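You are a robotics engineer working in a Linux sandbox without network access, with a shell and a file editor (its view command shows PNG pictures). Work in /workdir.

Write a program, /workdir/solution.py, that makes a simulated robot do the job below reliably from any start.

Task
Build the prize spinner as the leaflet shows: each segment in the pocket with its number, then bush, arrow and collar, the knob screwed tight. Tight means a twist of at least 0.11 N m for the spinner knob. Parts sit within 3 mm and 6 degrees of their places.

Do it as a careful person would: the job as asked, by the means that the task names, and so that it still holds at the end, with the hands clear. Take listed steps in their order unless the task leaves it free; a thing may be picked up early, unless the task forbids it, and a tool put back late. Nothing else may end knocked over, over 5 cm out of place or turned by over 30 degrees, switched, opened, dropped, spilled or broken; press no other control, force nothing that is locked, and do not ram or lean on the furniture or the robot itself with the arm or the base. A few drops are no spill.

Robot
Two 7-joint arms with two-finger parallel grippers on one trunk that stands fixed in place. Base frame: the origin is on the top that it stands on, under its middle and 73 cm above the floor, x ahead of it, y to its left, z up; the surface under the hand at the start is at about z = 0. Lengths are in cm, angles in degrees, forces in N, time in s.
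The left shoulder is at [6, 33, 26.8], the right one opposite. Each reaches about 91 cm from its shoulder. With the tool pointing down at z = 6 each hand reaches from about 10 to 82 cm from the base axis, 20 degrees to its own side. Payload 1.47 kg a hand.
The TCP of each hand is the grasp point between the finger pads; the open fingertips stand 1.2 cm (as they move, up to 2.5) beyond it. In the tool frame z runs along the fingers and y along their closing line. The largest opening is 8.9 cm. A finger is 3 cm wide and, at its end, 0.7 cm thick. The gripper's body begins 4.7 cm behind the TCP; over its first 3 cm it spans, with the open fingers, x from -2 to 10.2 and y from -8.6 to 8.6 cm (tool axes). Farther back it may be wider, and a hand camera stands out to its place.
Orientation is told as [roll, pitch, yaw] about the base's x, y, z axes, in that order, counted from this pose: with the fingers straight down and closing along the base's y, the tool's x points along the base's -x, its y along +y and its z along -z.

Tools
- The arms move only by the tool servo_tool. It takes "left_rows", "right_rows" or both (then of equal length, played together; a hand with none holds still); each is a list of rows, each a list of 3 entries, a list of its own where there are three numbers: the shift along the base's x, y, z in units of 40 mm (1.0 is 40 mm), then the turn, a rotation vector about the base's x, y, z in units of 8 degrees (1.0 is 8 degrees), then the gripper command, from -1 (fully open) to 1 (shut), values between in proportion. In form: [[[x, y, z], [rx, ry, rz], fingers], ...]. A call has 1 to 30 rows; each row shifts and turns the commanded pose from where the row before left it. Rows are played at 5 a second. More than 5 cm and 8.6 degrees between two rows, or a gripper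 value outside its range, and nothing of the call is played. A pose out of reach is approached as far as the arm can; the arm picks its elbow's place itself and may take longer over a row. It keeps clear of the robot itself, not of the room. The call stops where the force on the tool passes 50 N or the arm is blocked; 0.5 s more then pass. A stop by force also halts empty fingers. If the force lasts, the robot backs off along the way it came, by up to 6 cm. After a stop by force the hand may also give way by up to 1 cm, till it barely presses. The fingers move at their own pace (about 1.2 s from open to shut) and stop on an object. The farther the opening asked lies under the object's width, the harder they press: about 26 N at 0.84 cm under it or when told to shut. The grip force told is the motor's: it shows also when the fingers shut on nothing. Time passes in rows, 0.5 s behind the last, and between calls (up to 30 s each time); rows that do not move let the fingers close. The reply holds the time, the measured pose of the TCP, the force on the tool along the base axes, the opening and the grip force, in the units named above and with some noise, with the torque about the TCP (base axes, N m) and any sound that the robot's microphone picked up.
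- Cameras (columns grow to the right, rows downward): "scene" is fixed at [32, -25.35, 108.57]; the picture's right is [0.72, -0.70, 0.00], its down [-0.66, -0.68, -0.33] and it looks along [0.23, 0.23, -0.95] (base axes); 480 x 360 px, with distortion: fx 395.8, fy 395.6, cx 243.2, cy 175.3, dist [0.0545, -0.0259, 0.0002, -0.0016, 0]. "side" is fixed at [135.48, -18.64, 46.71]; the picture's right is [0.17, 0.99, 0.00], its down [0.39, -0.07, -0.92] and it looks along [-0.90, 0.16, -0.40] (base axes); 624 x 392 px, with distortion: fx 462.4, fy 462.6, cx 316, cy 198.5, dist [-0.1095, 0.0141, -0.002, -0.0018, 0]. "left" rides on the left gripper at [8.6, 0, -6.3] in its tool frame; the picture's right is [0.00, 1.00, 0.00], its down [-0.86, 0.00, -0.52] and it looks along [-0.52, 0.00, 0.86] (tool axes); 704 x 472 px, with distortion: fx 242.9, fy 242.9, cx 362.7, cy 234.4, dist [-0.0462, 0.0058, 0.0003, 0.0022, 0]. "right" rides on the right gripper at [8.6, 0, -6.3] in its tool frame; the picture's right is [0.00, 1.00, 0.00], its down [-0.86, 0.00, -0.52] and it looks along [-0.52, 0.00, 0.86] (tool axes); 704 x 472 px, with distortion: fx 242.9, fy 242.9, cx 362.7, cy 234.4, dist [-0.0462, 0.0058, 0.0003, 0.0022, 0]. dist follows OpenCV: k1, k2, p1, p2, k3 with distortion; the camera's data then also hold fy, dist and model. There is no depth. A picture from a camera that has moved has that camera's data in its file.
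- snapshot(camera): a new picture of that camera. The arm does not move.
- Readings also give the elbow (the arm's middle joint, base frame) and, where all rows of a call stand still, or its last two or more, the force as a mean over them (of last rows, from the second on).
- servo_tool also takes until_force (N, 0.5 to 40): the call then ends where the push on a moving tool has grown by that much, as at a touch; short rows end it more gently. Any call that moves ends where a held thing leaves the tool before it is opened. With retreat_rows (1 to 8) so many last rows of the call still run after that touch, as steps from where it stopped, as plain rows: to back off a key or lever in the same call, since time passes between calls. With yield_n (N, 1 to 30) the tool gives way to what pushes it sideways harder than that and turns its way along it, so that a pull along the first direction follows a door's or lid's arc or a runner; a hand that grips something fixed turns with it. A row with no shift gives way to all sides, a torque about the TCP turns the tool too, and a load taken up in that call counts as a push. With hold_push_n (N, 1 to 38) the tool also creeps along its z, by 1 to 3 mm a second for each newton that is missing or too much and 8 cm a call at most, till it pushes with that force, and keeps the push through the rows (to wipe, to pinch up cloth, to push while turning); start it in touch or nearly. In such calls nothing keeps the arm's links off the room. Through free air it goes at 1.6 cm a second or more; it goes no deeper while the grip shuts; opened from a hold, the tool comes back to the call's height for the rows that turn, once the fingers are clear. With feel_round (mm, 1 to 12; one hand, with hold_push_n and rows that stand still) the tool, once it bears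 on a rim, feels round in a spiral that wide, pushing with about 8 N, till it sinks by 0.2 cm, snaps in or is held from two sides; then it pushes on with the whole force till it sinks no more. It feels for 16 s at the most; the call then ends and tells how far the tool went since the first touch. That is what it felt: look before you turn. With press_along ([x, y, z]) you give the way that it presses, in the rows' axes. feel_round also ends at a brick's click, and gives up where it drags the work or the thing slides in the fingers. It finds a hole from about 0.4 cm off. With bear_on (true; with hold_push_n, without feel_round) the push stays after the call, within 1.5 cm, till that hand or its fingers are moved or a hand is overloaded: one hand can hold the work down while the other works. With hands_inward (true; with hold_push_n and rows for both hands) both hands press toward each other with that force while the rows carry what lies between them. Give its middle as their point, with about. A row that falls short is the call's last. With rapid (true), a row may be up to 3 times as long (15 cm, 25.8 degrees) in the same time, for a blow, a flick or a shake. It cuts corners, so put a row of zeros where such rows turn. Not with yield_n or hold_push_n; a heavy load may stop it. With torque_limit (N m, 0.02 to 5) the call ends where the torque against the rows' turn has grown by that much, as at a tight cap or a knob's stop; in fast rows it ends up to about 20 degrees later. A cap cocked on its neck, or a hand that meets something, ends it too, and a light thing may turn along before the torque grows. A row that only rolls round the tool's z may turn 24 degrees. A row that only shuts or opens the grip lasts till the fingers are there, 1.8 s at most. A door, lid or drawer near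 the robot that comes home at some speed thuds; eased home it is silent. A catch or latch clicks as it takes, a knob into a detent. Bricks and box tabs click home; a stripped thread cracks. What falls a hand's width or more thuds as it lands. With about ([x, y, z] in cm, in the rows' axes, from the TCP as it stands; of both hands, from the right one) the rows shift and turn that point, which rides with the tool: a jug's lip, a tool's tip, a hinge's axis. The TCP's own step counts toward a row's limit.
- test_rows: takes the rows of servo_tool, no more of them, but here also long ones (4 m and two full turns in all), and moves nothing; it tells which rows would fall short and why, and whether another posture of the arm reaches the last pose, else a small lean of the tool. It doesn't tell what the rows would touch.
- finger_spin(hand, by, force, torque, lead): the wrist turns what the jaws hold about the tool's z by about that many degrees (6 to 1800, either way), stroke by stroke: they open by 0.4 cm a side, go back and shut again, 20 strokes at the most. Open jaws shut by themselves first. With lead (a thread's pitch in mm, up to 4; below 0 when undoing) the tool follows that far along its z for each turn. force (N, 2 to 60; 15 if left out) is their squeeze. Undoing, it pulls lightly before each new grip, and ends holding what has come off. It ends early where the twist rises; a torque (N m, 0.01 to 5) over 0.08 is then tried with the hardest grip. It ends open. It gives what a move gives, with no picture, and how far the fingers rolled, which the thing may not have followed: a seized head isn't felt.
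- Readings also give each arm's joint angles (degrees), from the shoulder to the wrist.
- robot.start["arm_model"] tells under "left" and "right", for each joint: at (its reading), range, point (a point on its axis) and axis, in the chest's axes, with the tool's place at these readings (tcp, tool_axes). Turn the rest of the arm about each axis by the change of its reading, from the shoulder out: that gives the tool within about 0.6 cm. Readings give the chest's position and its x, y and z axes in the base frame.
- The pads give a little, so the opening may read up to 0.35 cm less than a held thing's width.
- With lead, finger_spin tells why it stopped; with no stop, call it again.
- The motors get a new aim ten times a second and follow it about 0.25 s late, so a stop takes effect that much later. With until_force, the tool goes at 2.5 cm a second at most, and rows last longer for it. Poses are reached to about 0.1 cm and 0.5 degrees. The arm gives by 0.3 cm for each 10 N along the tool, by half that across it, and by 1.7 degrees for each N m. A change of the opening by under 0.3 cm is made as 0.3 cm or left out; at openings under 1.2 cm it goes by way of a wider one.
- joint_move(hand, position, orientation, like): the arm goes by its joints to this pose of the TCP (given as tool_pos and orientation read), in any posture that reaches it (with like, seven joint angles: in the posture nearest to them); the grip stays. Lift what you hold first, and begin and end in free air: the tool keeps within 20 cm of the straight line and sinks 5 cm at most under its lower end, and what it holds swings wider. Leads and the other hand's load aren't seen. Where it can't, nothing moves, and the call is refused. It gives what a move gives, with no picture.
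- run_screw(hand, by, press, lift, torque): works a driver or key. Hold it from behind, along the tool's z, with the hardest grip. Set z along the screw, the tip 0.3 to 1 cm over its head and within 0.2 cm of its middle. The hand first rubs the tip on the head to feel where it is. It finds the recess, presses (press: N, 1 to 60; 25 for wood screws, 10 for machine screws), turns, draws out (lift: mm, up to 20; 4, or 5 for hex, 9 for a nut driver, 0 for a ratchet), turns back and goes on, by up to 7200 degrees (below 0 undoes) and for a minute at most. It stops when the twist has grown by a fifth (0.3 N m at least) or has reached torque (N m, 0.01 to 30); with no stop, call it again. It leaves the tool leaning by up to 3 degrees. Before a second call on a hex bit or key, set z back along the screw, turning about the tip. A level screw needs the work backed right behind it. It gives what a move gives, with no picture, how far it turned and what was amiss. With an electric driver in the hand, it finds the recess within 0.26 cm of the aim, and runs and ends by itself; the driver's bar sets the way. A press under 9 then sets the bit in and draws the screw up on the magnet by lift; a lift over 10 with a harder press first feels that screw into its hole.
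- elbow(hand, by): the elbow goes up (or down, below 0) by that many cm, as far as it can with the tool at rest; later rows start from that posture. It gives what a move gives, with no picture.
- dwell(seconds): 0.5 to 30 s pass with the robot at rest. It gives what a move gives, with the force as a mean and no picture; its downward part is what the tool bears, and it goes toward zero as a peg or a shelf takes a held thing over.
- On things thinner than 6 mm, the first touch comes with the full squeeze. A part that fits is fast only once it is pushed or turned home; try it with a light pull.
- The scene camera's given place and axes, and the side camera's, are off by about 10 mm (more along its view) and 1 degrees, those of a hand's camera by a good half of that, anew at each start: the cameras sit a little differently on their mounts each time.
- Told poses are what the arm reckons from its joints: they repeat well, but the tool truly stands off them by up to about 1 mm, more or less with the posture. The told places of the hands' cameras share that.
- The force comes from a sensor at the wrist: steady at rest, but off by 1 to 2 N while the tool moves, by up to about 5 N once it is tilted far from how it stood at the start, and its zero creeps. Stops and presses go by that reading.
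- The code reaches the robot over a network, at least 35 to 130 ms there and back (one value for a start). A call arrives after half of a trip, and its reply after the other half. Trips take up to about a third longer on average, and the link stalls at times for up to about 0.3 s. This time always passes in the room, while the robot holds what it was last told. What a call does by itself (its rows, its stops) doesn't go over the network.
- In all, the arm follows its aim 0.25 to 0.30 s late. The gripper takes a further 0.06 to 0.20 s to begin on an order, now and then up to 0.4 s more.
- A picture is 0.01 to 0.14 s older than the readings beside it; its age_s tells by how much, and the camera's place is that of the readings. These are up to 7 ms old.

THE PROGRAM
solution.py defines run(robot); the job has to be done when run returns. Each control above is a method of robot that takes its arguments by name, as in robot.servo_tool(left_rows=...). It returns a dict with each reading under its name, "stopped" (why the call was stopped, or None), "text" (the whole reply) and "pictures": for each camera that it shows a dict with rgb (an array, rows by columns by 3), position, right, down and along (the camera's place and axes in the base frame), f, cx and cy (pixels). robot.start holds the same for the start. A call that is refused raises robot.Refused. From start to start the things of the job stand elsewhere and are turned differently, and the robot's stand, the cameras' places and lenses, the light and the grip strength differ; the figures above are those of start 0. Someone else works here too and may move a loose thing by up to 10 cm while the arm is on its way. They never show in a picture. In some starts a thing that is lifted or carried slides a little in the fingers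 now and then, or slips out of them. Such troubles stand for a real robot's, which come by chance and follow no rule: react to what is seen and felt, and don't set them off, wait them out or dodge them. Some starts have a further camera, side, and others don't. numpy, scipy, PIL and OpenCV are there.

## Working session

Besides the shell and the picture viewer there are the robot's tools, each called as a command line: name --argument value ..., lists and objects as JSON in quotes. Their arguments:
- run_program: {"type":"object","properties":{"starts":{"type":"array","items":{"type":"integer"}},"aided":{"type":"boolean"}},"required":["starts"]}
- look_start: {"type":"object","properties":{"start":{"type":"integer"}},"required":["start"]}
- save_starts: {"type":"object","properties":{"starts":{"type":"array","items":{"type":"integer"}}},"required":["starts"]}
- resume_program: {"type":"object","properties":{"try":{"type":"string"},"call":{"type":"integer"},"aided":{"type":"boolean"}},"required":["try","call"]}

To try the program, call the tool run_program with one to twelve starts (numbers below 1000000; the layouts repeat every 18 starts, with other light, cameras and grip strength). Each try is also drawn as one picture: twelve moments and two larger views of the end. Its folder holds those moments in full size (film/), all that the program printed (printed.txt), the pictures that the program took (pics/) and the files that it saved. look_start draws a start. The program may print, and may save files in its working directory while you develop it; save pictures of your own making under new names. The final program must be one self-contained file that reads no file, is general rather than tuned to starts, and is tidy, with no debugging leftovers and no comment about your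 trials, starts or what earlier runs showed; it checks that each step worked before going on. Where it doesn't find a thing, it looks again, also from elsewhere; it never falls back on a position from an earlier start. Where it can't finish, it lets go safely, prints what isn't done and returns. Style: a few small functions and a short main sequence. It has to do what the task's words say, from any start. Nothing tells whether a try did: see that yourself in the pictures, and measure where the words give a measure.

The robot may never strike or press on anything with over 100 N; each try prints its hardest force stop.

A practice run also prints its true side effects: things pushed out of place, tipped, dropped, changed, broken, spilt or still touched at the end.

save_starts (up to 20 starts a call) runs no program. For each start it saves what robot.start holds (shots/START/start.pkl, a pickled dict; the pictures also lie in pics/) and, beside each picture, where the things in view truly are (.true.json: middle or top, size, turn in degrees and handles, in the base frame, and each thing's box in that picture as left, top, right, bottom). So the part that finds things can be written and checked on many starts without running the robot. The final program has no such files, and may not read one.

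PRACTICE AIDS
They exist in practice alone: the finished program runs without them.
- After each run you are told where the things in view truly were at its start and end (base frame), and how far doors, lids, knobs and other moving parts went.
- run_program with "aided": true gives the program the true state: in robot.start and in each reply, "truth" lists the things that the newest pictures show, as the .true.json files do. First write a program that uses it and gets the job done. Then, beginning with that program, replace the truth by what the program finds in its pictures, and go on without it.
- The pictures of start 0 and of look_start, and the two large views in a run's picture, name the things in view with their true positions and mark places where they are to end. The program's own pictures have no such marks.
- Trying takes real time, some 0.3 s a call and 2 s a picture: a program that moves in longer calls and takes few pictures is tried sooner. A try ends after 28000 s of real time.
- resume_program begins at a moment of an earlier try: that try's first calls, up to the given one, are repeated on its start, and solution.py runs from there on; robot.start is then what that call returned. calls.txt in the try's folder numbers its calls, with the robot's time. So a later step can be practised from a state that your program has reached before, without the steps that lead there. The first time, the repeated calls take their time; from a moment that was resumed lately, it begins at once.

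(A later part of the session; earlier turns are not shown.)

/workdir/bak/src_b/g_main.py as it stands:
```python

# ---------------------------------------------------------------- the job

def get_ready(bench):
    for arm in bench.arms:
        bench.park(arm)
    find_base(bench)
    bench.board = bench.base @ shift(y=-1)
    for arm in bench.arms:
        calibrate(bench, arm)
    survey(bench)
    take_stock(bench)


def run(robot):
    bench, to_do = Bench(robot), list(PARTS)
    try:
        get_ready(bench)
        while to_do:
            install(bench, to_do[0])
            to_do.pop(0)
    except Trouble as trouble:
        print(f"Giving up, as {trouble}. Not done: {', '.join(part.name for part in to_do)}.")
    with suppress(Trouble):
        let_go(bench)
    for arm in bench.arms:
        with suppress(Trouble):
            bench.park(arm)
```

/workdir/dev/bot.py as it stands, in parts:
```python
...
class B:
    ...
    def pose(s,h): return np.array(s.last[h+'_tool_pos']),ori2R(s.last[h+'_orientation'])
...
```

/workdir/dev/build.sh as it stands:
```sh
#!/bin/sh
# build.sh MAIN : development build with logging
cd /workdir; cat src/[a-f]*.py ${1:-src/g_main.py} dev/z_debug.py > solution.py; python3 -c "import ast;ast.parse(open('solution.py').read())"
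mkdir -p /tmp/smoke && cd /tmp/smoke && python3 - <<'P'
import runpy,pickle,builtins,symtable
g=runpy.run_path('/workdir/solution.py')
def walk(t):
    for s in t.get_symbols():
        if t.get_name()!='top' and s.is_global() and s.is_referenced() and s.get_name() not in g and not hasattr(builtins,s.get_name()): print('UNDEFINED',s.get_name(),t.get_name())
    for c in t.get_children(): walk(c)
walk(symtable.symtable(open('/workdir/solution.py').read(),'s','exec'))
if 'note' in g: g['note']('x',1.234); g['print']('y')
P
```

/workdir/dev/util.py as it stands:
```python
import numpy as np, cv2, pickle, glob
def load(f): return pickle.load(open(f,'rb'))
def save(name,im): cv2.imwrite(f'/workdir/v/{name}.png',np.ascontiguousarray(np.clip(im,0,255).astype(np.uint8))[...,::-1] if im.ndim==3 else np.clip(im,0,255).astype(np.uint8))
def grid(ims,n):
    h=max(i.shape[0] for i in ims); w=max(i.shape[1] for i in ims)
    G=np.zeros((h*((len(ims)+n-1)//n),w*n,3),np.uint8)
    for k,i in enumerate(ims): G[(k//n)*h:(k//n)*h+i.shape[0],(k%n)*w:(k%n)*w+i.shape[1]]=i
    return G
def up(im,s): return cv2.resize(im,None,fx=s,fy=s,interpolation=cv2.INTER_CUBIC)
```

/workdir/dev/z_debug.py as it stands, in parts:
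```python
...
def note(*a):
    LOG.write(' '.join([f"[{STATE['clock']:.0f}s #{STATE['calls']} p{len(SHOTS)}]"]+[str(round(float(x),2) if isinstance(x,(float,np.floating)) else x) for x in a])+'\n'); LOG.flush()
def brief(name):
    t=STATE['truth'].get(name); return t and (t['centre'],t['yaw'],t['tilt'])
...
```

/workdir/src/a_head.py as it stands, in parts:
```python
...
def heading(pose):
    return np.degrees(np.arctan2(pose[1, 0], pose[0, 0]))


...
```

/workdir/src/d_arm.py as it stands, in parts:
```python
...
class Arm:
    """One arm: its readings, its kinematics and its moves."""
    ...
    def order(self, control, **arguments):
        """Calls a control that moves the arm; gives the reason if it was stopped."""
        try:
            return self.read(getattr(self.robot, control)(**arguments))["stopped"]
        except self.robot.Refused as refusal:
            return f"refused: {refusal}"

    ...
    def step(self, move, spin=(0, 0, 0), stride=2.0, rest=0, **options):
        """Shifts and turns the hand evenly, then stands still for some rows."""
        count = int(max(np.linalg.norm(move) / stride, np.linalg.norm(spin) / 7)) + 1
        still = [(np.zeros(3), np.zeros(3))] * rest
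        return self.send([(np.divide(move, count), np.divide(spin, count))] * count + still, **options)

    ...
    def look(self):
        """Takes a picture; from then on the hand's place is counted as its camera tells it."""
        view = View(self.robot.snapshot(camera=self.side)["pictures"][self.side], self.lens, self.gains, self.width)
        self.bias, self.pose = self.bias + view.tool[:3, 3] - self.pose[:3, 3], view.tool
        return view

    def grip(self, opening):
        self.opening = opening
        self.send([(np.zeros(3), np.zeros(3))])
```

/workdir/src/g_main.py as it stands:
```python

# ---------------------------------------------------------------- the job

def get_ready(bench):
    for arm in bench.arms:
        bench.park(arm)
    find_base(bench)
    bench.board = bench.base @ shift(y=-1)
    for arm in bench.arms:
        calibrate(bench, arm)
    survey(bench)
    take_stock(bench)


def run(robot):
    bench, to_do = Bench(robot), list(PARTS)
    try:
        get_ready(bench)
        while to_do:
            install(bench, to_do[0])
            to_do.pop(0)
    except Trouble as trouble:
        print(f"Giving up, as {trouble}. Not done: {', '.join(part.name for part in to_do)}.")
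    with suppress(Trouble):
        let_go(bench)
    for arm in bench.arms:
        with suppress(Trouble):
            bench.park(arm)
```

View /workdir/start0/pics/000_side.png

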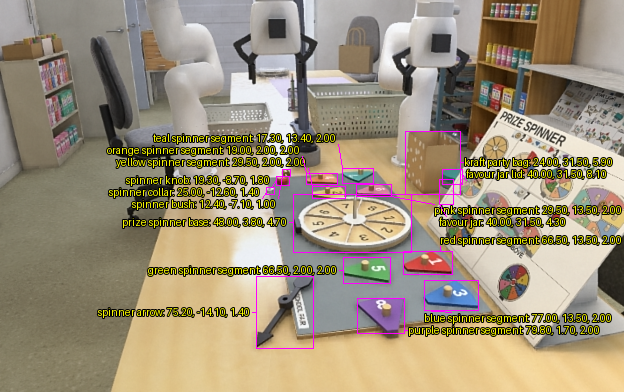

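```bash
cd /workdir; ls runs; cat dev/sum.sh; cat dev/x1.py; cat dev/harness.py; cat runs/015_start49/log.txt | grep -n -E "MISSED|STOP|TROUBLE" | cut -c1-260 | head -30; cat runs/016*/log.txt | cut -c1-250 | head -40
```

```text
002_start0
003_start0
004_start0
005_start0
005_start3
006_start19
006_start22
006_start23
006_start27
006_start29
006_start30
006_start31
006_start32
006_start33
006_start35
007_start3
008_start3
009_start3
010_start3
011_start3
012_start0
012_start1
012_start11
012_start15
013_start36
013_start37
013_start40
013_start48
013_start49
013_start51
014_start36
014_start51
015_start37
015_start40
015_start49
015_start51
016_start49
#!/bin/sh
# sum.sh RUN : the notable lines of each log
for d in /workdir/runs/$1_start*; do echo "== $(basename $d) $(tail -1 $d/log.txt | cut -c1-22)"; grep -h "TROUBLE\|STOP\|SOUND\|MISSED\|STOCK\|Error\|Trouble:\|plan.*False\|FEEL\|screw.*twist" $d/log.txt | grep -v "STOP finger" | cut -c1-${2:-150} | head -${3:-14}; done

def run(robot):
    import pickle
    robot.start.setdefault("arm_model", pickle.load(open('/workdir/shots/13/start.pkl','rb'))['arm_model']) if False else None
    arm = Arm(robot, "right"); arm.opening = 0
    note(arm.pose[:3,3], arm.joints)
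    def attempt(tag, goal, like=None):
        last = arm.solve(goal[None])[0][0] if like is None else like
        angles = Rotation.from_matrix((goal @ inverse(DOWN))[:3, :3]).as_euler("xyz", degrees=True)
        before = arm.joints
        r = arm.order("joint_move", hand="right", position=goal[:3, 3].tolist(), orientation=angles.tolist(), like=last.tolist())
        note(tag, before, '->', last, r, arm.joints if not r else '')
        return not r
    start = arm.pose.copy()
    goal = shift(37.69,-8.72,6.19)@turn(z=121.27-180)@turn(y=50)@DOWN
    for dz in 0, 4, 10, 20:
        if attempt(f'dz{dz}', shift(z=dz) @ goal): break
    else:
        arm.go(shift(z=15) @ start)
        if not attempt('both high', shift(z=15) @ goal):
            first, last = arm.joints, arm.solve((shift(z=15) @ goal)[None])[0][0]
            for s in .5, 1:
                q = first + s * (last - first); attempt(f'part {s}', arm.forward(q[None])[0][0], q)
    # j7 only, growing turns
    p = shift(40,-10,20)
    for yaw in 0, 150, -100, 170, -60:
        attempt(f'yaw{yaw}', p @ turn(z=yaw) @ DOWN)
import sys,time,glob,json,pickle; sys.path.insert(0,'/workdir/dev')
from util import *
STATE={}
def note(*a): pass
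exec(''.join(open(f).read() for f in sorted(glob.glob('/workdir/src/[a-f]*.py'))))
np.set_printoptions(precision=1,suppress=True,linewidth=170)
class R: pass
def truth(n):
    T={}
    for f in glob.glob(f'/workdir/shots/{n}/pics/*.true.json'):
        d=json.load(open(f)); d=d.get('things',d) if isinstance(d,dict) else d
        for t in d: T[t['name']]=t
    return T
def key(T,name): return [v for k,v in T.items() if name in k.split()][0]
def true_pose(P,t,board):
    c=np.array(t['centre'],float); loc=(inverse(board)@shift(*c))[:2,3]; n=(loc/[34,16])**9; n/=np.linalg.norm(n)+1e-30
    Rt=turn(*(np.cross([0,0,1],[*n,0])*t['tilt']))
    if P is ARROW and t['tilt']<15: Rt=np.eye(4)
    off=[-.2,0,-1.1] if P in SEGMENTS else [-1.2,0,-.6] if P is ARROW else -P.middle
    return shift(*c)@Rt@turn(z=t['yaw']+(90 if P in SEGMENTS else 0))@shift(*off)
def setup(n):
    r=R(); r.start=pickle.load(open(f'/workdir/shots/{n}/start.pkl','rb')); b=Bench(r); T=truth(n)
    b.base=shift(48,4.31,.9); b.board=shift(48,3.3,.9)
    for a in b.arms: a.pose=a.home
    for P in PARTS: b.places[P]=true_pose(P,key(T,P.name.split()[0]),b.board)
    return b
def stilt(h): return round(float(np.degrees(np.arctan2(h[2,0],-h[2,2]))))
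def solve(b,P):
    out=[]
    for k in range(4):
        try: direct,(arm,g,goal)=way_for(b,P)
        except Trouble as e: out.append('FAIL'); break
        out.append(f"{arm.side[0]}{stilt(g)}"+('' if direct else f"(w{stilt(b.places[P]@g)} l{lean(goal):.0f})")+f"/{STATE['cost']:.0f}")
        if direct: break
        b.places[P]=goal if lean(goal)>60 else shift(*goal[:2,3],.9)@turn(z=heading(goal))
    b.places[P]=seat(b.base,P)
    return '>'.join(out)
if __name__=='__main__':
  for n in map(int,sys.argv[1:]) if sys.argv[1:] else range(18):
    b=setup(n); t0=time.time()
    print(n,' '.join(P.name[:3]+':'+solve(b,P) for P in PARTS),f'{time.time()-t0:.0f}s',flush=True)
132:[461s #346 p96] MISSED [37.69 -8.72  4.87] 121.27 [35.95 -9.93  6.19] [ 88.2  74.5 -87.1 129.6  88.6 123.7 175.3] None
133:[461s #346 p96] TROUBLE the right hand did not get to its place; trying again
134:[469s #349 p96] STOP servo_tool stopped in row 4 (right hand): the force on the tool passed its limit at 50 N (the readings are from after the stop); the commanded pose is now the measured one
135:[469s #349 p96] MISSED [34.78 -7.65  3.38] 4.84 [34.8  -7.86  5.92] [  58.4   24.6   17.4  154.5 -105.1   86.6  174.3] None
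136:[469s #349 p96] TROUBLE the right hand did not get to its place; trying again
137:[471s #351 p96] STOP servo_tool stopped in row 3 (right hand): the force on the tool passed its limit at 50 N (the readings are from after the stop); the commanded pose is now the measured one
138:[471s #351 p96] MISSED [34.78 -7.65  3.38] 4.84 [34.82 -7.87  5.85] [  53.8   25.2   21.6  154.6 -106.    88.2  173.9] None
139:[471s #351 p96] TROUBLE the right hand did not get to its place; trying again
140:[473s #353 p96] STOP servo_tool stopped in row 4 (right hand): the force on the tool passed its limit at 50 N (the readings are from after the stop); the commanded pose is now the measured one
141:[473s #353 p96] MISSED [34.78 -7.65  3.38] 4.84 [35.01 -7.58  4.65] [  42.9   29.4   30.5  153.5 -109.2   92.1  173.9] None
142:[473s #353 p96] TROUBLE the right hand did not get to its place; trying again
143:[475s #355 p96] STOP servo_tool stopped in row 4 (right hand): the force on the tool passed its limit at 50 N (the readings are from after the stop); the commanded pose is now the measured one
144:[475s #355 p96] MISSED [34.78 -7.65  3.38] 4.84 [35.39 -7.64  4.72] [  38.1   30.3   33.9  154.3 -111.9   94.   173.5] None
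145:[475s #355 p96] TROUBLE the right hand did not get to its place; trying again
146:[478s #357 p96] STOP servo_tool stopped in row 4 (right hand): the force on the tool passed its limit at 50 N (the readings are from after the stop); the commanded pose is now the measured one
147:[478s #357 p96] MISSED [34.78 -7.65  3.38] 4.84 [35.17 -7.62  4.7 ] [  38.5   30.9   34.2  153.9 -111.    94.8  173.4] None
148:[478s #357 p96] TROUBLE the right hand did not get to its place; trying again
149:[480s #359 p96] STOP servo_tool stopped in row 4 (right hand): the force on the tool passed its limit at 50 N (the readings are from after the stop); the commanded pose is now the measured one
150:[480s #359 p96] MISSED [34.78 -7.65  3.38] 4.84 [35.19 -7.6   4.76] [  38.4   31.    34.2  154.  -111.1   95.   173.8] None
151:[480s #359 p96] TROUBLE the right hand did not get to its place; trying again
152:[483s #361 p96] STOP servo_tool stopped in row 4 (right hand): the force on the tool passed its limit at 50 N (the readings are from after the stop); the commanded pose is now the measured one
153:[483s #361 p96] MISSED [34.78 -7.65  3.38] 4.84 [35.31 -7.54  4.71] [  38.3   30.9   34.1  153.9 -111.5   94.7  173.7] None
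154:[483s #361 p96] TROUBLE the right hand did not get to its place; trying again
155:[485s #363 p96] STOP servo_tool stopped in row 4 (right hand): the force on the tool passed its limit at 50 N (the readings are from after the stop); the commanded pose is now the measured one
156:[485s #363 p96] MISSED [34.78 -7.65  3.38] 4.84 [35.34 -7.52  4.72] [  37.2   31.4   35.   153.8 -111.8   95.5  173.7] None
157:[485s #363 p96] TROUBLE the right hand did not get to its place; trying again
158:[487s #365 p96] STOP servo_tool stopped in row 4 (right hand): the force on the tool passed its limit at 50 N (the readings are from after the stop); the commanded pose is now the measured one
159:[487s #365 p96] MISSED [34.78 -7.65  3.38] 4.84 [35.41 -7.59  4.71] [  37.    31.2   35.   153.9 -111.7   95.2  173.6] None
160:[487s #365 p96] TROUBLE the right hand did not get to its place; trying again
161:[489s #367 p96] STOP servo_tool stopped in row 4 (right hand): the force on the tool passed its limit at 50 N (the readings are from after the stop); the commanded pose is now the measured one
[455s #0 p0] [ 27.4  -15.67   6.23] [ 31.5 -18.1   1.9 167.3  24.9  32.8 110.9]
[455s #1 p0] dz0 [ 31.5 -18.1   1.9 167.3  24.9  32.8 110.9] -> [  14.99   17.44    0.    133.45   55.76   62.8  -148.33] refused: it found no way there; nothing moved 
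[455s #2 p0] dz4 [ 31.5 -18.1   1.9 167.3  24.9  32.8 110.9] -> [  14.41   11.34    0.    133.95   53.19   66.3  -143.48] refused: it found no way there; nothing moved 
[455s #3 p0] dz10 [ 31.5 -18.1   1.9 167.3  24.9  32.8 110.9] -> [  13.49    3.39    0.    132.99   49.97   72.31 -136.41] refused: it found no way there; nothing moved 
[461s #4 p0] dz20 [ 31.5 -18.1   1.9 167.3  24.9  32.8 110.9] -> [  11.95   -5.91    0.    126.97   46.69   83.43 -125.53] None [  13.2   -6.1   -1.3  127.3   46.8   83.3 -125.6]
[463s #5 p0] yaw0 [  13.2   -6.1   -1.3  127.3   46.8   83.3 -125.6] -> [  34.09   -9.33    0.    131.83    0.     57.5  -145.91] None [  33.6   -9.3    0.4  131.8    0.3   57.5 -146.2]
[468s #6 p0] yaw150 [  33.6   -9.3    0.4  131.8    0.3   57.5 -146.2] -> [ 34.07  -9.33   0.   131.84   0.    57.5   64.07] None [ 32.2  -9.4   1.8 131.8   0.2  57.5  63.7]
[471s #7 p0] yaw-100 [ 32.2  -9.4   1.8 131.8   0.2  57.5  63.7] -> [ 34.08  -9.31   0.   131.81   0.    57.5  -45.92] None [ 33.1  -9.5   0.9 132.1   0.2  57.2 -45.8]
[473s #8 p0] yaw170 [ 33.1  -9.5   0.9 132.1   0.2  57.2 -45.8] -> [ 34.07  -9.33   0.   131.83   0.    57.5   44.07] None [ 31.2  -9.4   2.8 131.9   0.4  57.4  43.8]
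[476s #9 p0] yaw-60 [ 31.2  -9.4   2.8 131.9   0.4  57.4  43.8] -> [ 34.09  -9.32   0.   131.82   0.    57.5  -85.91] None [ 34.3  -9.3  -0.2 131.9  -0.1  57.5 -85.7]
[476s #9 p0] end [('red', [48.0, 11.1, 3.4], -1.0, 0), ('yellow', [52.7, 9.1, 3.4], -45.0, 0), ('blue', [54.8, 4.3, 3.4], -90.0, 0), ('orange', [52.8, -0.5, 3.4], -135.0, 0), ('green', [48.0, -2.5, 3.4], 180.0, 0), ('pink', [43.2, -0.5, 3.4], 135.0, 
```

```bash
cd /workdir; for r in 014_start36 015_start40 015_start51; do echo == $r; grep -h -E "screw|STOP finger" runs/$r/log.txt | cut -c1-520; done; ls runs/015_start51; tail -30 runs/015_start51/calls.txt | cut -c1-220
```

```text
== 014_start36
[760s #556 p161] screw fingers rolled: 360.0; strokes: 4 [47.91  4.3  10.71] [ 27.6  13.1   7.  123.5  -2.8  38.4   1.9] ([48.0, 4.3, 9.0], 109.0, 0) ([48.0, 3.8, 4.7], 0.0, 0) ([49.3, 4.3, 5.8], 0.0, 0)
[843s #570 p165] screw fingers rolled: 1090.0; strokes: 7 [47.99  4.17 10.47] [  -6.8   22.1   44.   117.2  -21.3   48.3 -175.3] ([48.0, 4.3, 8.7], 99.0, 0) ([48.0, 3.8, 4.7], 0.0, 0) ([49.2, 4.3, 5.8], 0.0, 0)
[903s #571 p165] STOP finger_spin the twist at the wrist rose to the torque asked for
[903s #571 p165] screw fingers rolled: 670.0; strokes: 6; stopped: the twist at the wrist rose to the torque asked for [48.02  4.23 10.3 ] [   1.8   19.3   34.3  118.3  -15.8   45.9 -118.6] ([48.0, 4.3, 8.5], 99.0, 0) ([48.0, 3.8, 4.7], 0.0, 0) ([49.2, 4.3, 5.8], 0.0, 0)
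== 015_start40
[660s #501 p148] screw fingers rolled: 360.0; strokes: 3 [47.86  4.12 10.82] [ 63.7  23.3 -24.  110.9  13.4  42.9 171.3] ([48.0, 4.3, 9.0], 149.0, 0) ([48.0, 3.8, 4.7], 0.0, 0) ([49.2, 4.4, 5.8], 0.0, 0)
[748s #517 p152] screw fingers rolled: 1090.0; strokes: 7 [48.08  4.31 10.47] [  -4.1   20.8   40.3  117.6  -17.2   47.2 -174. ] ([48.0, 4.3, 8.7], 140.0, 0) ([48.0, 3.8, 4.7], 0.0, 0) ([49.2, 4.4, 5.8], 0.0, 0)
[807s #518 p152] STOP finger_spin the twist at the wrist rose to the torque asked for
[807s #518 p152] screw fingers rolled: 681.0; strokes: 6; stopped: the twist at the wrist rose to the torque asked for [47.89  4.23 10.26] [  -2.9   21.    39.5  117.4  -17.7   47.8 -107.6] ([47.8, 4.3, 8.5], 145.0, 0) ([47.8, 3.8, 4.7], -2.0, 0) ([48.9, 4.3, 5.8], -2.0, 0)
== 015_start51
[773s #559 p164] screw fingers rolled: 360.0; strokes: 4 [48.14  4.37 10.6 ] [ 27.5  13.2   7.  123.7  -3.3  37.6   2.4] ([48.1, 4.4, 9.0], 37.0, 0) ([48.1, 3.9, 4.7], 0.0, 0) ([49.4, 4.4, 5.8], 0.0, 0)
[856s #573 p168] screw fingers rolled: 1090.0; strokes: 7 [48.27  4.24 10.4 ] [  -7.4   21.8   44.2  118.   -20.7   46.9 -175.6] ([48.1, 4.4, 8.7], 28.0, 0) ([48.1, 3.9, 4.7], 0.0, 0) ([49.3, 4.4, 5.8], 0.0, 0)
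[917s #574 p168] STOP finger_spin the twist at the wrist rose to the torque asked for
[917s #574 p168] screw fingers rolled: 669.0; strokes: 6; stopped: the twist at the wrist rose to the torque asked for [48.22  4.27 10.31] [   3.    19.1   32.9  118.1  -14.2   46.1 -107.8] ([48.1, 4.4, 8.5], 39.0, 0) ([48.1, 3.9, 4.7], -1.0, 0) ([49.3, 4.4, 5.8], -1.0, 0)
calls.txt
film
film.png
log.txt
pics
printed.txt
shots.pkl
solution.py
555 741.2 s servo_tool
556 742.8 s servo_tool
557 742.9 s snapshot
558 772.9 s finger_spin
559 774.3 s servo_tool
560 776.0 s servo_tool
561 777.9 s servo_tool
562 778.0 s snapshot
563 780.0 s servo_tool
564 780.0 s snapshot
565 781.9 s servo_tool
566 782.0 s snapshot
567 784.0 s servo_tool
568 785.9 s servo_tool
569 786.0 s snapshot
570 787.3 s servo_tool
571 789.8 s servo_tool
572 856.2 s finger_spin
573 917.4 s finger_spin
574 918.9 s servo_tool
575 920.4 s servo_tool
576 923.2 s joint_move
577 924.5 s servo_tool
578 924.6 s snapshot
579 926.5 s servo_tool
580 926.5 s snapshot
581 928.4 s servo_tool
582 928.5 s snapshot
583 930.7 s joint_move
584 931.9 s servo_tool
```

```bash
cd /workdir; cat runs/01[345]*/log.txt | grep -E "    base " | awk '{print $5}' | sort -n | awk '{a[NR]=$1} END{print NR; for(i=1;i<=25;i++) printf "%s ",a[i]; print ""; print a[int(NR*0.05)],a[int(NR*0.25)],a[int(NR*0.5)]}'; grep -E "    base 0\.[0-6]" runs/01[45]*/log.txt | cut -c1-150 | head -40
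```

```text
222
0.31 0.31 0.32 0.32 0.32 0.32 0.32 0.33 0.33 0.34 0.35 0.45 0.45 0.46 0.46 0.48 0.49 0.49 0.5 0.51 0.63 0.65 0.66 0.66 0.67 
0.35 0.79 0.86
runs/014_start36/log.txt:[677s #513 p147]    base 0.51 [48.   4.3  0.9] [-0.14  0.12 20.14]
runs/014_start36/log.txt:[678s #515 p148]    base 0.5 [47.98  4.29  0.92] [-0.08  0.03 21.05]
runs/014_start36/log.txt:[694s #527 p152]    base 0.45 [47.98  4.3   0.92] [-0.2  -0.02 20.22]
runs/014_start36/log.txt:[724s #548 p158]    base 0.46 [48.    4.2   0.94] [ 0.13  0.   20.76]
runs/014_start36/log.txt:[725s #550 p159]    base 0.49 [47.96  4.21  0.92] [ 0.11 -0.08 20.72]
runs/014_start36/log.txt:[727s #552 p160]    base 0.49 [47.99  4.21  0.93] [ 0.08 -0.08 20.65]
runs/014_start36/log.txt:[769s #564 p164]    base 0.45 [48.01  4.24  0.94] [-0.06  0.01 20.41]
runs/014_start36/log.txt:[773s #567 p165]    base 0.48 [47.98  4.22  0.93] [ 0.07  0.03 19.61]
runs/014_start36/log.txt:[914s #580 p168]    base 0.46 [48.    4.25  0.93] [-0.07 -0.02 19.96]
runs/014_start51/log.txt:[423s #313 p88]    base 0.35 [48.23  4.22  0.88] [  0.46   0.58 -21.2 ]
runs/014_start51/log.txt:[472s #344 p94]    base 0.33 [48.15  4.22  0.88] [  0.33   0.38 -20.35]
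runs/014_start51/log.txt:[521s #375 p100]    base 0.31 [48.13  4.32  0.89] [ -0.09   0.25 -19.66]
runs/014_start51/log.txt:[570s #406 p106]    base 0.32 [48.18  4.27  0.86] [  0.11   0.4  -19.77]
runs/014_start51/log.txt:[618s #437 p112]    base 0.32 [48.18  4.26  0.9 ] [  0.15   0.52 -20.54]
runs/014_start51/log.txt:[668s #468 p118]    base 0.32 [48.14  4.27  0.89] [  0.08   0.34 -19.63]
runs/014_start51/log.txt:[717s #499 p124]    base 0.32 [48.07  4.25  0.86] [  0.2    0.11 -19.61]
runs/014_start51/log.txt:[766s #530 p130]    base 0.34 [48.22  4.23  0.88] [  0.3    0.67 -21.04]
runs/014_start51/log.txt:[815s #562 p136]    base 0.31 [48.14  4.27  0.86] [  0.09   0.33 -20.17]
runs/014_start51/log.txt:[865s #594 p142]    base 0.33 [48.25  4.28  0.89] [  0.13   0.67 -20.98]
runs/014_start51/log.txt:[913s #625 p148]    base 0.32 [48.18  4.26  0.89] [  0.13   0.47 -20.77]
runs/015_start40/log.txt:[218s #164 p47]    base 0.65 [48.12  4.26  0.94] [0.07 0.32 0.04]
runs/015_start40/log.txt:[220s #166 p48]    base 0.63 [48.11  4.24  0.93] [0.13 0.28 0.15]
runs/015_start40/log.txt:[221s #168 p49]    base 0.66 [48.1   4.24  0.94] [0.06 0.23 0.14]
runs/015_start40/log.txt:[348s #272 p78]    base 0.68 [48.06  4.29  0.93] [-0.07 -0.12 -0.1 ]
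runs/015_start40/log.txt:[350s #274 p79]    base 0.66 [48.08  4.24  0.94] [-0.06 -0.12 -0.08]
runs/015_start40/log.txt:[351s #276 p80]    base 0.67 [48.06  4.26  0.94] [-0.05 -0.13 -0.1 ]
```

```bash
cd /workdir; cp -r src bak/src_ctx4_start; cat > dev/x2.py <<'E'

def run(robot):
    arm = Arm(robot, "right")
    def state(tag):
        arm.look()
        arm.order("dwell", seconds=0.6)
        note(tag, round(heading(arm.pose),1), arm.pose[:3,3], 'F', arm.force, 'T', arm.reply['right_torque'], arm.width, brief('spinner knob'), brief('prize spinner base'))
    arm.opening = arm.width
    state('open')
    arm.grip(0); state('shut')
    for k in range(14):
        arm.step([0,0,0],[0,0,-1.0], rest=2); state(f'cw{k}')
    arm.grip(4.4); state('open')
    arm.grip(0); state('shut')
    for k in range(14):
        arm.step([0,0,0],[0,0,1.0], rest=2); state(f'ccw{k}')
E
dev/build.sh dev/x2.py
```

```text
(no output)
```

resume_program --try "015_start51" --call 573 --aided true

```text
start 51: the program ran to its end; ended at 991 s after 95 calls; force stops 1, the hardest at 64 N; side effects: none; picture: runs/017_start51/film.png
truly, at the start (base frame, cm): red spinner segment middle [66.5, 13.5, 2.0], turned 6.0 degrees; yellow spinner segment middle [18.5, 5.8, 2.0], turned 167.0 degrees; blue spinner segment middle [77.0, 13.5, 2.0], turned 4.0 degrees; orange spinner segment middle [13.7, -6.4, 2.0], turned -86.0 degrees; green spinner segment middle [66.5, 2.0, 2.0], turned -5.0 degrees; pink spinner segment middle [29.5, 13.5, 2.0], turned 8.0 degrees; teal spinner segment middle [14.4, 18.1, 2.0], turned -82.0 degrees; purple spinner segment middle [79.7, 2.1, 2.0], turned 81.0 degrees; spinner bush middle [26.1, 5.2, 2.0], turned 89.0 degrees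; spinner arrow middle [70.7, -7.2, 1.6], turned 0.0 degrees; spinner collar middle [25.8, -14.0, 0.9], turned -174.0 degrees; spinner knob middle [21.2, -10.3, 1.8], turned -2.0 degrees; favour jar lid middle [40.0, 31.5, 8.1], turned 180.0 degrees; favour jar middle [40.0, 31.5, 4.3], turned -180.0 degrees; kraft party bag middle [24.0, 31.5, 5.9]; prize spinner base middle [48.0, 3.8, 4.7], turned 0.0 degrees
truly, at the end (base frame, cm): red spinner segment middle [48.1, 11.1, 3.4], turned -1.0 degrees; yellow spinner segment middle [52.8, 9.1, 3.4], turned -46.0 degrees; blue spinner segment middle [54.7, 4.3, 3.4], turned -91.0 degrees; orange spinner segment middle [52.7, -0.5, 3.4], turned -136.0 degrees; green spinner segment middle [47.9, -2.4, 3.4], turned 179.0 degrees; pink spinner segment middle [43.1, -0.3, 3.4], turned 134.0 degrees; teal spinner segment middle [41.2, 4.5, 3.4], turned 89.0 degrees; purple spinner segment middle [43.3, 9.2, 3.4], turned 44.0 degrees; spinner bush middle [48.0, 4.3, 4.0], turned 87.0 degrees; spinner arrow middle [49.2, 4.3, 5.8], turned -1.0 degrees; spinner collar middle [48.0, 4.3, 7.0], turned -39.0 degrees; spinner knob middle [48.0, 4.3, 8.5], turned 38.0 degrees; prize spinner base middle [48.0, 3.8, 4.7], turned -1.0 degrees; spinner kit board middle [48.0, 3.3, 0.5], turned 0.0 degrees; favour jar lid middle [40.0, 31.5, 8.1], turned 180.0 degrees; favour jar middle [40.0, 31.5, 4.3], turned -180.0 degrees
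```

```bash
cd /workdir; cut -c1-200 runs/017_start51/log.txt; dev/sum.sh 015 200 8 | grep -A8 start51
```

```text
[910s #2 p1] open 50.1 [ 28.1  -32.98  39.94] F [ 0.7  0.3 -0.5] T [-0.04, 0.11, 0.0] 8.89 ([48.0, 4.3, 8.5], 38.0, 0) ([48.0, 3.8, 4.7], -1.0, 0)
[914s #5 p2] shut 50.1 [ 28.1  -32.98  39.93] F [ 0.5  0.3 -0.2] T [-0.04, 0.08, 0.0] 0.0 ([48.0, 4.3, 8.5], 38.0, 0) ([48.0, 3.8, 4.7], -1.0, 0)
[916s #8 p3] cw0 49.1 [ 28.13 -32.97  39.93] F [ 0.7  0.3 -0.3] T [-0.05, 0.11, 0.0] 0.0 ([48.0, 4.3, 8.5], 38.0, 0) ([48.0, 3.8, 4.7], -1.0, 0)
[919s #11 p4] cw1 48.1 [ 28.1  -32.98  39.93] F [0.4 0.1 0. ] T [-0.03, 0.07, 0.0] 0.0 ([48.0, 4.3, 8.5], 38.0, 0) ([48.0, 3.8, 4.7], -1.0, 0)
[922s #14 p5] cw2 47.1 [ 28.12 -32.98  39.94] F [ 0.7  0.3 -0.3] T [-0.05, 0.1, 0.0] 0.0 ([48.0, 4.3, 8.5], 38.0, 0) ([48.0, 3.8, 4.7], -1.0, 0)
[924s #17 p6] cw3 46.1 [ 28.07 -32.97  39.92] F [ 0.9  0.5 -0.4] T [-0.06, 0.14, 0.0] 0.0 ([48.0, 4.3, 8.5], 38.0, 0) ([48.0, 3.8, 4.7], -1.0, 0)
[927s #20 p7] cw4 45.1 [ 28.1  -32.99  39.95] F [ 0.5  0.  -0.4] T [0.0, 0.07, 0.01] 0.0 ([48.0, 4.3, 8.5], 38.0, 0) ([48.0, 3.8, 4.7], -1.0, 0)
[929s #23 p8] cw5 44.1 [ 28.09 -33.    39.93] F [ 0.7  0.3 -0.2] T [-0.05, 0.11, 0.0] 0.0 ([48.0, 4.3, 8.5], 38.0, 0) ([48.0, 3.8, 4.7], -1.0, 0)
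[932s #26 p9] cw6 43.1 [ 28.11 -33.    39.92] F [ 0.7  0.3 -0.1] T [-0.06, 0.1, 0.0] 0.0 ([48.0, 4.3, 8.5], 38.0, 0) ([48.0, 3.8, 4.7], -1.0, 0)
[934s #29 p10] cw7 42.1 [ 28.11 -33.02  39.93] F [ 0.7  0.3 -0.4] T [-0.05, 0.11, 0.01] 0.0 ([48.0, 4.3, 8.5], 38.0, 0) ([48.0, 3.8, 4.7], -1.0, 0)
[937s #32 p11] cw8 41.1 [ 28.12 -32.99  39.93] F [ 0.7  0.1 -0.3] T [-0.02, 0.1, -0.01] 0.0 ([48.0, 4.3, 8.5], 38.0, 0) ([48.0, 3.8, 4.7], -1.0, 0)
[939s #35 p12] cw9 40.1 [ 28.1  -32.98  39.91] F [ 0.7  0.4 -0.4] T [-0.07, 0.1, 0.02] 0.0 ([48.0, 4.3, 8.5], 38.0, 0) ([48.0, 3.8, 4.7], -1.0, 0)
[942s #38 p13] cw10 39.1 [ 28.11 -32.99  40.01] F [ 0.6  0.3 -0.5] T [-0.04, 0.08, 0.0] 0.0 ([48.0, 4.3, 8.5], 38.0, 0) ([48.0, 3.8, 4.7], -1.0, 0)
[944s #41 p14] cw11 38.1 [ 28.12 -33.01  40.  ] F [ 0.5  0.1 -0.3] T [0.0, 0.08, 0.01] 0.0 ([48.0, 4.3, 8.5], 38.0, 0) ([48.0, 3.8, 4.7], -1.0, 0)
[947s #44 p15] cw12 37.1 [ 28.14 -32.98  40.01] F [ 0.4  0.2 -0.4] T [-0.03, 0.06, 0.01] 0.0 ([48.0, 4.3, 8.5], 38.0, 0) ([48.0, 3.8, 4.7], -1.0, 0)
[950s #47 p16] cw13 36.1 [ 28.12 -32.99  39.98] F [ 0.6  0.6 -0.3] T [-0.09, 0.08, 0.01] 0.0 ([48.0, 4.3, 8.5], 38.0, 0) ([48.0, 3.8, 4.7], -1.0, 0)
[952s #50 p17] open 36.1 [ 28.12 -32.99  39.97] F [ 0.7  0.1 -0.3] T [-0.03, 0.1, 0.01] 4.4 ([48.0, 4.3, 8.5], 38.0, 0) ([48.0, 3.8, 4.7], -1.0, 0)
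[955s #53 p18] shut 36.1 [ 28.12 -32.99  39.97] F [ 0.9  0.3 -0.2] T [-0.04, 0.13, 0.01] 0.0 ([48.0, 4.3, 8.5], 38.0, 0) ([48.0, 3.8, 4.7], -1.0, 0)
[958s #56 p19] ccw0 37.1 [ 28.12 -32.99  39.98] F [ 0.7  0.2 -0.3] T [-0.02, 0.11, 0.01] 0.0 ([48.0, 4.3, 8.5], 38.0, 0) ([48.0, 3.8, 4.7], -1.0, 0)
[960s #59 p20] ccw1 38.1 [ 28.12 -32.99  39.97] F [ 0.8  0.1 -0.4] T [0.0, 0.13, 0.01] 0.0 ([48.0, 4.3, 8.5], 38.0, 0) ([48.0, 3.8, 4.7], -1.0, 0)
[963s #62 p21] ccw2 39.1 [ 28.12 -32.98  39.96] F [ 0.4  0.  -0.2] T [0.0, 0.07, 0.01] 0.0 ([48.0, 4.3, 8.5], 38.0, 0) ([48.0, 3.8, 4.7], -1.0, 0)
[966s #65 p22] ccw3 40.1 [ 28.13 -33.    39.96] F [ 0.8  0.  -0.5] T [0.0, 0.11, 0.01] 0.0 ([48.0, 4.3, 8.5], 38.0, 0) ([48.0, 3.8, 4.7], -1.0, 0)
[968s #68 p23] ccw4 41.1 [ 28.14 -32.99  39.96] F [ 0.9  0.  -0.2] T [-0.01, 0.15, 0.01] 0.0 ([48.0, 4.3, 8.5], 38.0, 0) ([48.0, 3.8, 4.7], -1.0, 0)
[971s #71 p24] ccw5 42.1 [ 28.12 -32.98  39.96] F [ 0.6  0.  -0.6] T [0.0, 0.09, 0.01] 0.0 ([48.0, 4.3, 8.5], 38.0, 0) ([48.0, 3.8, 4.7], -1.0, 0)
[973s #74 p25] ccw6 43.1 [ 28.12 -32.99  39.95] F [ 0.9  0.  -0.2] T [0.01, 0.14, 0.01] 0.0 ([48.0, 4.3, 8.5], 38.0, 0) ([48.0, 3.8, 4.7], -1.0, 0)
[976s #77 p26] ccw7 44.1 [ 28.12 -32.99  39.95] F [ 1.1  0.1 -0.3] T [-0.02, 0.16, 0.01] 0.0 ([48.0, 4.3, 8.5], 38.0, 0) ([48.0, 3.8, 4.7], -1.0, 0)
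[978s #80 p27] ccw8 45.0 [ 28.13 -32.98  39.95] F [ 0.7  0.  -0.5] T [0.0, 0.11, 0.02] 0.0 ([48.0, 4.3, 8.5], 38.0, 0) ([48.0, 3.8, 4.7], -1.0, 0)
[981s #83 p28] ccw9 46.0 [ 28.11 -32.99  39.92] F [ 0.4  0.4 -0.5] T [-0.06, 0.06, 0.01] 0.0 ([48.0, 4.3, 8.5], 38.0, 0) ([48.0, 3.8, 4.7], -1.0, 0)
[984s #86 p29] ccw10 47.1 [ 28.1  -33.    39.95] F [ 0.6  0.3 -0.2] T [-0.05, 0.1, 0.02] 0.0 ([48.0, 4.3, 8.5], 38.0, 0) ([48.0, 3.8, 4.7], -1.0, 0)
[986s #89 p30] ccw11 48.1 [ 28.13 -32.99  39.95] F [ 0.5  0.1 -0.2] T [-0.01, 0.08, 0.02] 0.0 ([48.0, 4.3, 8.5], 38.0, 0) ([48.0, 3.8, 4.7], -1.0, 0)
[989s #92 p31] ccw12 49.0 [ 28.14 -32.98  39.91] F [ 0.9  0.4 -0.6] T [-0.06, 0.14, 0.01] 0.0 ([48.0, 4.3, 8.5], 38.0, 0) ([48.0, 3.8, 4.7], -1.0, 0)
[991s #95 p32] ccw13 50.1 [ 28.11 -33.    39.94] F [ 0.6  0.  -0.5] T [0.0, 0.1, 0.01] 0.0 ([48.0, 4.3, 8.5], 38.0, 0) ([48.0, 3.8, 4.7], -1.0, 0)
[991s #95 p32] end [('red', [48.1, 11.1, 3.4], -1.0, 0), ('yellow', [52.8, 9.1, 3.4], -46.0, 0), ('blue', [54.7, 4.3, 3.4], -91.0, 0), ('orange', [52.7, -0.5, 3.4], -136.0, 0), ('green', [47.9, -2.4, 
== 015_start51 [932s #585 p171] end [
[80s #52 p15] STOCK wrong collar [25.8, -14.0, 0.9] [ 71.63 -11.22   0.21]
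[373s #280 p80] MISSED [41.42  4.36  7.06] -17.96 [31.9   9.16 11.53] [  17.5   90.2  104.9   87.3  -88.4  134.2 -175.4] None
[373s #280 p80] TROUBLE the right hand did not get to its place; trying again
[376s #281 p80] STOP joint_move stopped (right hand): the force on the tool passed its limit at 56 N (the readings are from after the stop); the commanded pose is now the measured one
[376s #281 p80] MISSED [29.28 -3.99  5.55] 132.13 [10.35 -3.36  3.49] [  25.3   13.1   45.3  142.6    8.6   53.4 -153.1] stopped (right hand): the force on the tool passed its limit at 56 N (the readi
[376s #281 p80] TROUBLE the right hand did not get to its place; trying again
[635s #479 p142] plan collar left False tilt 70 [0.58 1.77 2.14] [37.07 -7.56  1.23] 20.0
[917s #574 p168] screw fingers rolled: 669.0; strokes: 6; stopped: the twist at the wrist rose to the torque asked for [48.22  4.27 10.31] [   3.    19.1   32.9  118.1  -14.2   46.1 -107.8] ([48.1, 4.
```

```bash
cd /workdir; head -5 runs/015_start51/calls.txt; wc -l runs/015_start51/calls.txt runs/017_start51/calls.txt runs/016_start49/calls.txt; head -3 runs/017_start51/calls.txt; grep -n "finger_spin" runs/017_start51/calls.txt; sed -n 568,582p runs/017_start51/calls.txt; tail -12 runs/016_start49/calls.txt; grep -n -B3 -A3 "456\.\|455\." runs/015_start49/calls.txt | head -20
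```

```text
1 2.6 s joint_move
2 3.9 s servo_tool
3 6.8 s joint_move
4 8.0 s servo_tool
5 12.4 s joint_move
  584 runs/015_start51/calls.txt
  668 runs/017_start51/calls.txt
  349 runs/016_start49/calls.txt
 1601 total
1 2.6 s joint_move
2 3.9 s servo_tool
3 6.8 s joint_move
558:558 766.1 s finger_spin
572:572 849.0 s finger_spin
573:573 909.0 s finger_spin
568 779.0 s servo_tool
569 779.1 s snapshot
570 780.4 s servo_tool
571 782.9 s servo_tool
572 849.0 s finger_spin
573 909.0 s finger_spin
574 909.1 s snapshot
575 910.4 s dwell
576 912.4 s servo_tool
577 912.5 s snapshot
578 913.8 s dwell
579 915.0 s servo_tool
580 915.1 s snapshot
581 916.3 s dwell
582 917.5 s servo_tool
338 449.7 s snapshot
339 450.6 s servo_tool
340 452.4 s servo_tool
341 453.8 s servo_tool
342 453.9 s snapshot
343 455.1 s servo_tool
344 461.0 s joint_move
345 462.7 s joint_move
346 467.6 s joint_move
347 470.6 s joint_move
348 473.1 s joint_move
349 476.5 s joint_move
340-340 452.4 s servo_tool
341-341 453.8 s servo_tool
342-342 453.9 s snapshot
343:343 455.1 s servo_tool
344-344 460.3 s servo_tool
345-345 461.3 s servo_tool
346-346 462.5 s servo_tool
```

```bash
cd /workdir; sed -i 's/"right"/"left"/; s/right_torque/left_torque/' dev/x2.py; dev/build.sh dev/x2.py
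```

```text
(no output)
```

resume_program --try "015_start51" --call 573 --aided true

```text
start 51: the program ran to its end; ended at 990 s after 95 calls; force stops 0; side effects: wk knob is still touched; picture: runs/018_start51/film.png
truly, at the start (base frame, cm): red spinner segment middle [66.5, 13.5, 2.0], turned 6.0 degrees; yellow spinner segment middle [18.5, 5.8, 2.0], turned 167.0 degrees; blue spinner segment middle [77.0, 13.5, 2.0], turned 4.0 degrees; orange spinner segment middle [13.7, -6.4, 2.0], turned -86.0 degrees; green spinner segment middle [66.5, 2.0, 2.0], turned -5.0 degrees; pink spinner segment middle [29.5, 13.5, 2.0], turned 8.0 degrees; teal spinner segment middle [14.4, 18.1, 2.0], turned -82.0 degrees; purple spinner segment middle [79.7, 2.1, 2.0], turned 81.0 degrees; spinner bush middle [26.1, 5.2, 2.0], turned 89.0 degrees; spinner arrow middle [70.7, -7.2, 1.6], turned 0.0 degrees; spinner collar middle [25.8, -14.0, 0.9], turned -174.0 degrees; spinner knob middle [21.2, -10.3, 1.8], turned -2.0 degrees; favour jar lid middle [40.0, 31.5, 8.1], turned 180.0 degrees; favour jar middle [40.0, 31.5, 4.3], turned -180.0 degrees; kraft party bag middle [24.0, 31.5, 5.9]; prize spinner base middle [48.0, 3.8, 4.7], turned 0.0 degrees
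truly, at the end (base frame, cm): red spinner segment middle [48.1, 11.1, 3.4], turned -1.0 degrees; yellow spinner segment middle [52.8, 9.1, 3.4], turned -46.0 degrees; blue spinner segment middle [54.7, 4.3, 3.4], turned -91.0 degrees; orange spinner segment middle [52.6, -0.5, 3.4], turned -136.0 degrees; green spinner segment middle [47.8, -2.4, 3.4], turned 179.0 degrees; pink spinner segment middle [43.1, -0.3, 3.4], turned 134.0 degrees; teal spinner segment middle [41.2, 4.5, 3.4], turned 89.0 degrees; purple spinner segment middle [43.3, 9.3, 3.4], turned 44.0 degrees; spinner bush middle [48.0, 4.3, 4.0], turned 87.0 degrees; spinner arrow middle [49.2, 4.3, 5.8], turned -1.0 degrees; spinner collar middle [48.0, 4.3, 7.0], turned -39.0 degrees; spinner knob middle [48.0, 4.3, 8.5], turned 47.0 degrees; prize spinner base middle [48.0, 3.8, 4.7], turned -1.0 degrees; spinner kit board middle [48.0, 3.3, 0.5], turned 0.0 degrees; favour jar lid middle [40.0, 31.5, 8.1], turned 180.0 degrees; favour jar middle [40.0, 31.5, 4.3], turned -180.0 degrees
```

```bash
cd /workdir; cut -c1-200 runs/018_start51/log.txt
```

```text
[910s #2 p1] open -153.1 [48.04  4.28 10.45] F [-1.1  0.3 -0.4] T [-0.04, -0.18, 0.03] 4.6 ([48.0, 4.3, 8.5], 38.0, 0) ([48.0, 3.8, 4.7], -1.0, 0)
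[913s #5 p2] shut -153.1 [48.04  4.28 10.47] F [-0.9  0.4 -0.3] T [-0.04, -0.14, 0.03] 3.17 ([48.0, 4.3, 8.5], 38.0, 0) ([48.0, 3.8, 4.7], -1.0, 0)
[916s #8 p3] cw0 -153.9 [48.03  4.27 10.48] F [-1.   0.1 -0.4] T [-0.03, -0.15, 0.22] 3.17 ([48.0, 4.3, 8.5], 38.0, 0) ([48.0, 3.8, 4.7], -1.0, 0)
[918s #11 p4] cw1 -155.0 [48.04  4.3  10.49] F [-1.1  0.  -0.6] T [-0.01, -0.15, 0.22] 3.17 ([48.0, 4.3, 8.5], 36.0, 0) ([48.0, 3.8, 4.7], -1.0, 0)
[921s #14 p5] cw2 -155.9 [48.03  4.3  10.49] F [-1.2  0.  -0.6] T [-0.02, -0.18, 0.23] 3.17 ([48.0, 4.3, 8.5], 36.0, 0) ([48.0, 3.8, 4.7], -1.0, 0)
[923s #17 p6] cw3 -157.0 [48.    4.29 10.48] F [-1.2  0.  -0.8] T [-0.02, -0.17, 0.21] 3.17 ([48.0, 4.3, 8.5], 34.0, 0) ([48.0, 3.8, 4.7], -1.0, 0)
[926s #20 p7] cw4 -157.4 [48.02  4.29 10.5 ] F [-1.1 -0.3 -0.9] T [0.0, -0.15, 0.36] 3.17 ([48.0, 4.3, 8.5], 34.0, 0) ([48.0, 3.8, 4.7], -1.0, 0)
[928s #23 p8] cw5 -158.8 [48.05  4.31 10.51] F [-0.4 -1.  -0.6] T [0.11, -0.13, 0.4] 3.17 ([48.0, 4.3, 8.5], 34.0, 0) ([48.0, 3.8, 4.7], -1.0, 0)
[931s #26 p9] cw6 -159.7 [48.06  4.29 10.5 ] F [-0.5 -0.6 -0.5] T [0.11, -0.17, 0.35] 3.19 ([48.0, 4.3, 8.5], 34.0, 0) ([48.0, 3.8, 4.7], -1.0, 0)
[934s #29 p10] cw7 -160.8 [48.07  4.29 10.5 ] F [-0.6 -0.6 -0.6] T [0.2, -0.13, 0.28] 3.19 ([48.0, 4.3, 8.5], 34.0, 0) ([48.0, 3.8, 4.7], -1.0, 0)
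[936s #32 p11] cw8 -161.8 [48.06  4.31 10.51] F [-0.3 -0.5 -0.5] T [0.07, -0.16, 0.34] 3.19 ([48.0, 4.3, 8.5], 34.0, 0) ([48.0, 3.8, 4.7], -1.0, 0)
[939s #35 p12] cw9 -162.8 [48.05  4.31 10.49] F [-0.3 -0.6 -0.6] T [0.14, -0.13, 0.24] 3.19 ([48.0, 4.3, 8.5], 34.0, 0) ([48.0, 3.8, 4.7], -1.0, 0)
[941s #38 p13] cw10 -163.8 [48.07  4.29 10.51] F [-0.1 -0.5 -0.7] T [0.08, -0.1, 0.3] 3.19 ([48.0, 4.3, 8.5], 34.0, 0) ([48.0, 3.8, 4.7], -1.0, 0)
[944s #41 p14] cw11 -165.0 [48.09  4.32 10.51] F [ 0.  -0.6 -0.6] T [0.15, -0.08, 0.26] 3.19 ([48.0, 4.3, 8.5], 34.0, 0) ([48.0, 3.8, 4.7], -1.0, 0)
[946s #44 p15] cw12 -165.7 [48.09  4.31 10.49] F [ 0.2 -1.1 -0.5] T [0.2, -0.1, 0.22] 3.19 ([48.0, 4.3, 8.5], 34.0, 0) ([48.0, 3.8, 4.7], -1.0, 0)
[949s #47 p16] cw13 -167.0 [48.05  4.32 10.49] F [ 0.1  2.2 -0.4] T [0.01, -0.22, 0.23] 3.19 ([48.0, 4.3, 8.5], 34.0, 0) ([48.0, 3.8, 4.7], -1.0, 0)
[952s #50 p17] open -167.0 [48.1   4.33 10.48] F [-1.   0.2 -0.6] T [-0.03, -0.16, 0.03] 4.4 ([48.0, 4.3, 8.5], 34.0, 0) ([48.0, 3.8, 4.7], -1.0, 0)
[954s #53 p18] shut -167.0 [48.1   4.33 10.49] F [-1.1  0.5 -0.3] T [-0.01, -0.16, 0.03] 3.19 ([48.0, 4.3, 8.5], 34.0, 0) ([48.0, 3.8, 4.7], -1.0, 0)
[957s #56 p19] ccw0 -166.7 [48.08  4.34 10.5 ] F [-0.9  0.4 -0.6] T [-0.03, -0.15, -0.17] 3.19 ([48.0, 4.3, 8.5], 34.0, 0) ([48.0, 3.8, 4.7], -1.0, 0)
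[960s #59 p20] ccw1 -165.5 [48.07  4.32 10.5 ] F [-1.1  0.2 -0.4] T [0.01, -0.16, -0.11] 3.19 ([48.0, 4.3, 8.5], 36.0, 0) ([48.0, 3.8, 4.7], -1.0, 0)
[962s #62 p21] ccw2 -164.8 [48.08  4.33 10.49] F [-0.9  0.4 -0.6] T [-0.02, -0.15, -0.16] 3.19 ([48.0, 4.3, 8.5], 36.0, 0) ([48.0, 3.8, 4.7], -1.0, 0)
[965s #65 p22] ccw3 -163.5 [48.05  4.3  10.51] F [-1.1  0.4 -0.2] T [-0.02, -0.19, -0.14] 3.19 ([48.0, 4.3, 8.5], 38.0, 0) ([48.0, 3.8, 4.7], -1.0, 0)
[967s #68 p23] ccw4 -162.8 [48.07  4.34 10.5 ] F [-0.9  0.5 -0.2] T [-0.02, -0.16, -0.17] 3.19 ([48.0, 4.3, 8.5], 38.0, 0) ([48.0, 3.8, 4.7], -1.0, 0)
[970s #71 p24] ccw5 -161.6 [48.08  4.31 10.5 ] F [-0.6  0.6 -0.5] T [-0.03, -0.12, -0.15] 3.19 ([48.0, 4.3, 8.5], 40.0, 0) ([48.0, 3.8, 4.7], -1.0, 0)
[972s #74 p25] ccw6 -160.5 [48.05  4.33 10.48] F [-0.5  0.2 -0.2] T [0.01, -0.08, -0.13] 3.19 ([48.0, 4.3, 8.5], 41.0, 0) ([48.0, 3.8, 4.7], -1.0, 0)
[975s #77 p26] ccw7 -159.8 [48.07  4.31 10.5 ] F [-0.5  0.3 -0.3] T [0.0, -0.09, -0.13] 3.19 ([48.0, 4.3, 8.5], 41.0, 0) ([48.0, 3.8, 4.7], -1.0, 0)
[978s #80 p27] ccw8 -158.8 [48.05  4.33 10.5 ] F [-0.8  0.3 -0.3] T [-0.01, -0.12, -0.13] 3.19 ([48.0, 4.3, 8.5], 42.0, 0) ([48.0, 3.8, 4.7], -1.0, 0)
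[980s #83 p28] ccw9 -157.5 [48.07  4.32 10.5 ] F [-1.   0.2 -0.5] T [-0.01, -0.15, -0.14] 3.19 ([48.0, 4.3, 8.5], 44.0, 0) ([48.0, 3.8, 4.7], -1.0, 0)
[983s #86 p29] ccw10 -156.5 [48.07  4.3  10.48] F [-0.8  0.2 -0.3] T [-0.01, -0.11, -0.1] 3.19 ([48.0, 4.3, 8.5], 45.0, 0) ([48.0, 3.8, 4.7], -1.0, 0)
[985s #89 p30] ccw11 -155.7 [48.07  4.32 10.49] F [-1.   0.1 -0.2] T [0.0, -0.14, -0.12] 3.19 ([48.0, 4.3, 8.5], 45.0, 0) ([48.0, 3.8, 4.7], -1.0, 0)
[988s #92 p31] ccw12 -154.3 [48.05  4.32 10.49] F [-1.   0.2 -0.2] T [-0.01, -0.14, -0.09] 3.19 ([48.0, 4.3, 8.5], 47.0, 0) ([48.0, 3.8, 4.7], -1.0, 0)
[990s #95 p32] ccw13 -153.6 [48.06  4.3  10.48] F [-0.8  0.2 -0.2] T [-0.01, -0.13, -0.11] 3.19 ([48.0, 4.3, 8.5], 47.0, 0) ([48.0, 3.8, 4.7], -1.0, 0)
[990s #95 p32] end [('red', [48.1, 11.1, 3.4], -1.0, 0), ('yellow', [52.8, 9.1, 3.4], -46.0, 0), ('blue', [54.7, 4.3, 3.4], -91.0, 0), ('orange', [52.6, -0.5, 3.4], -136.0, 0), ('green', [47.8, -2.4, 
```

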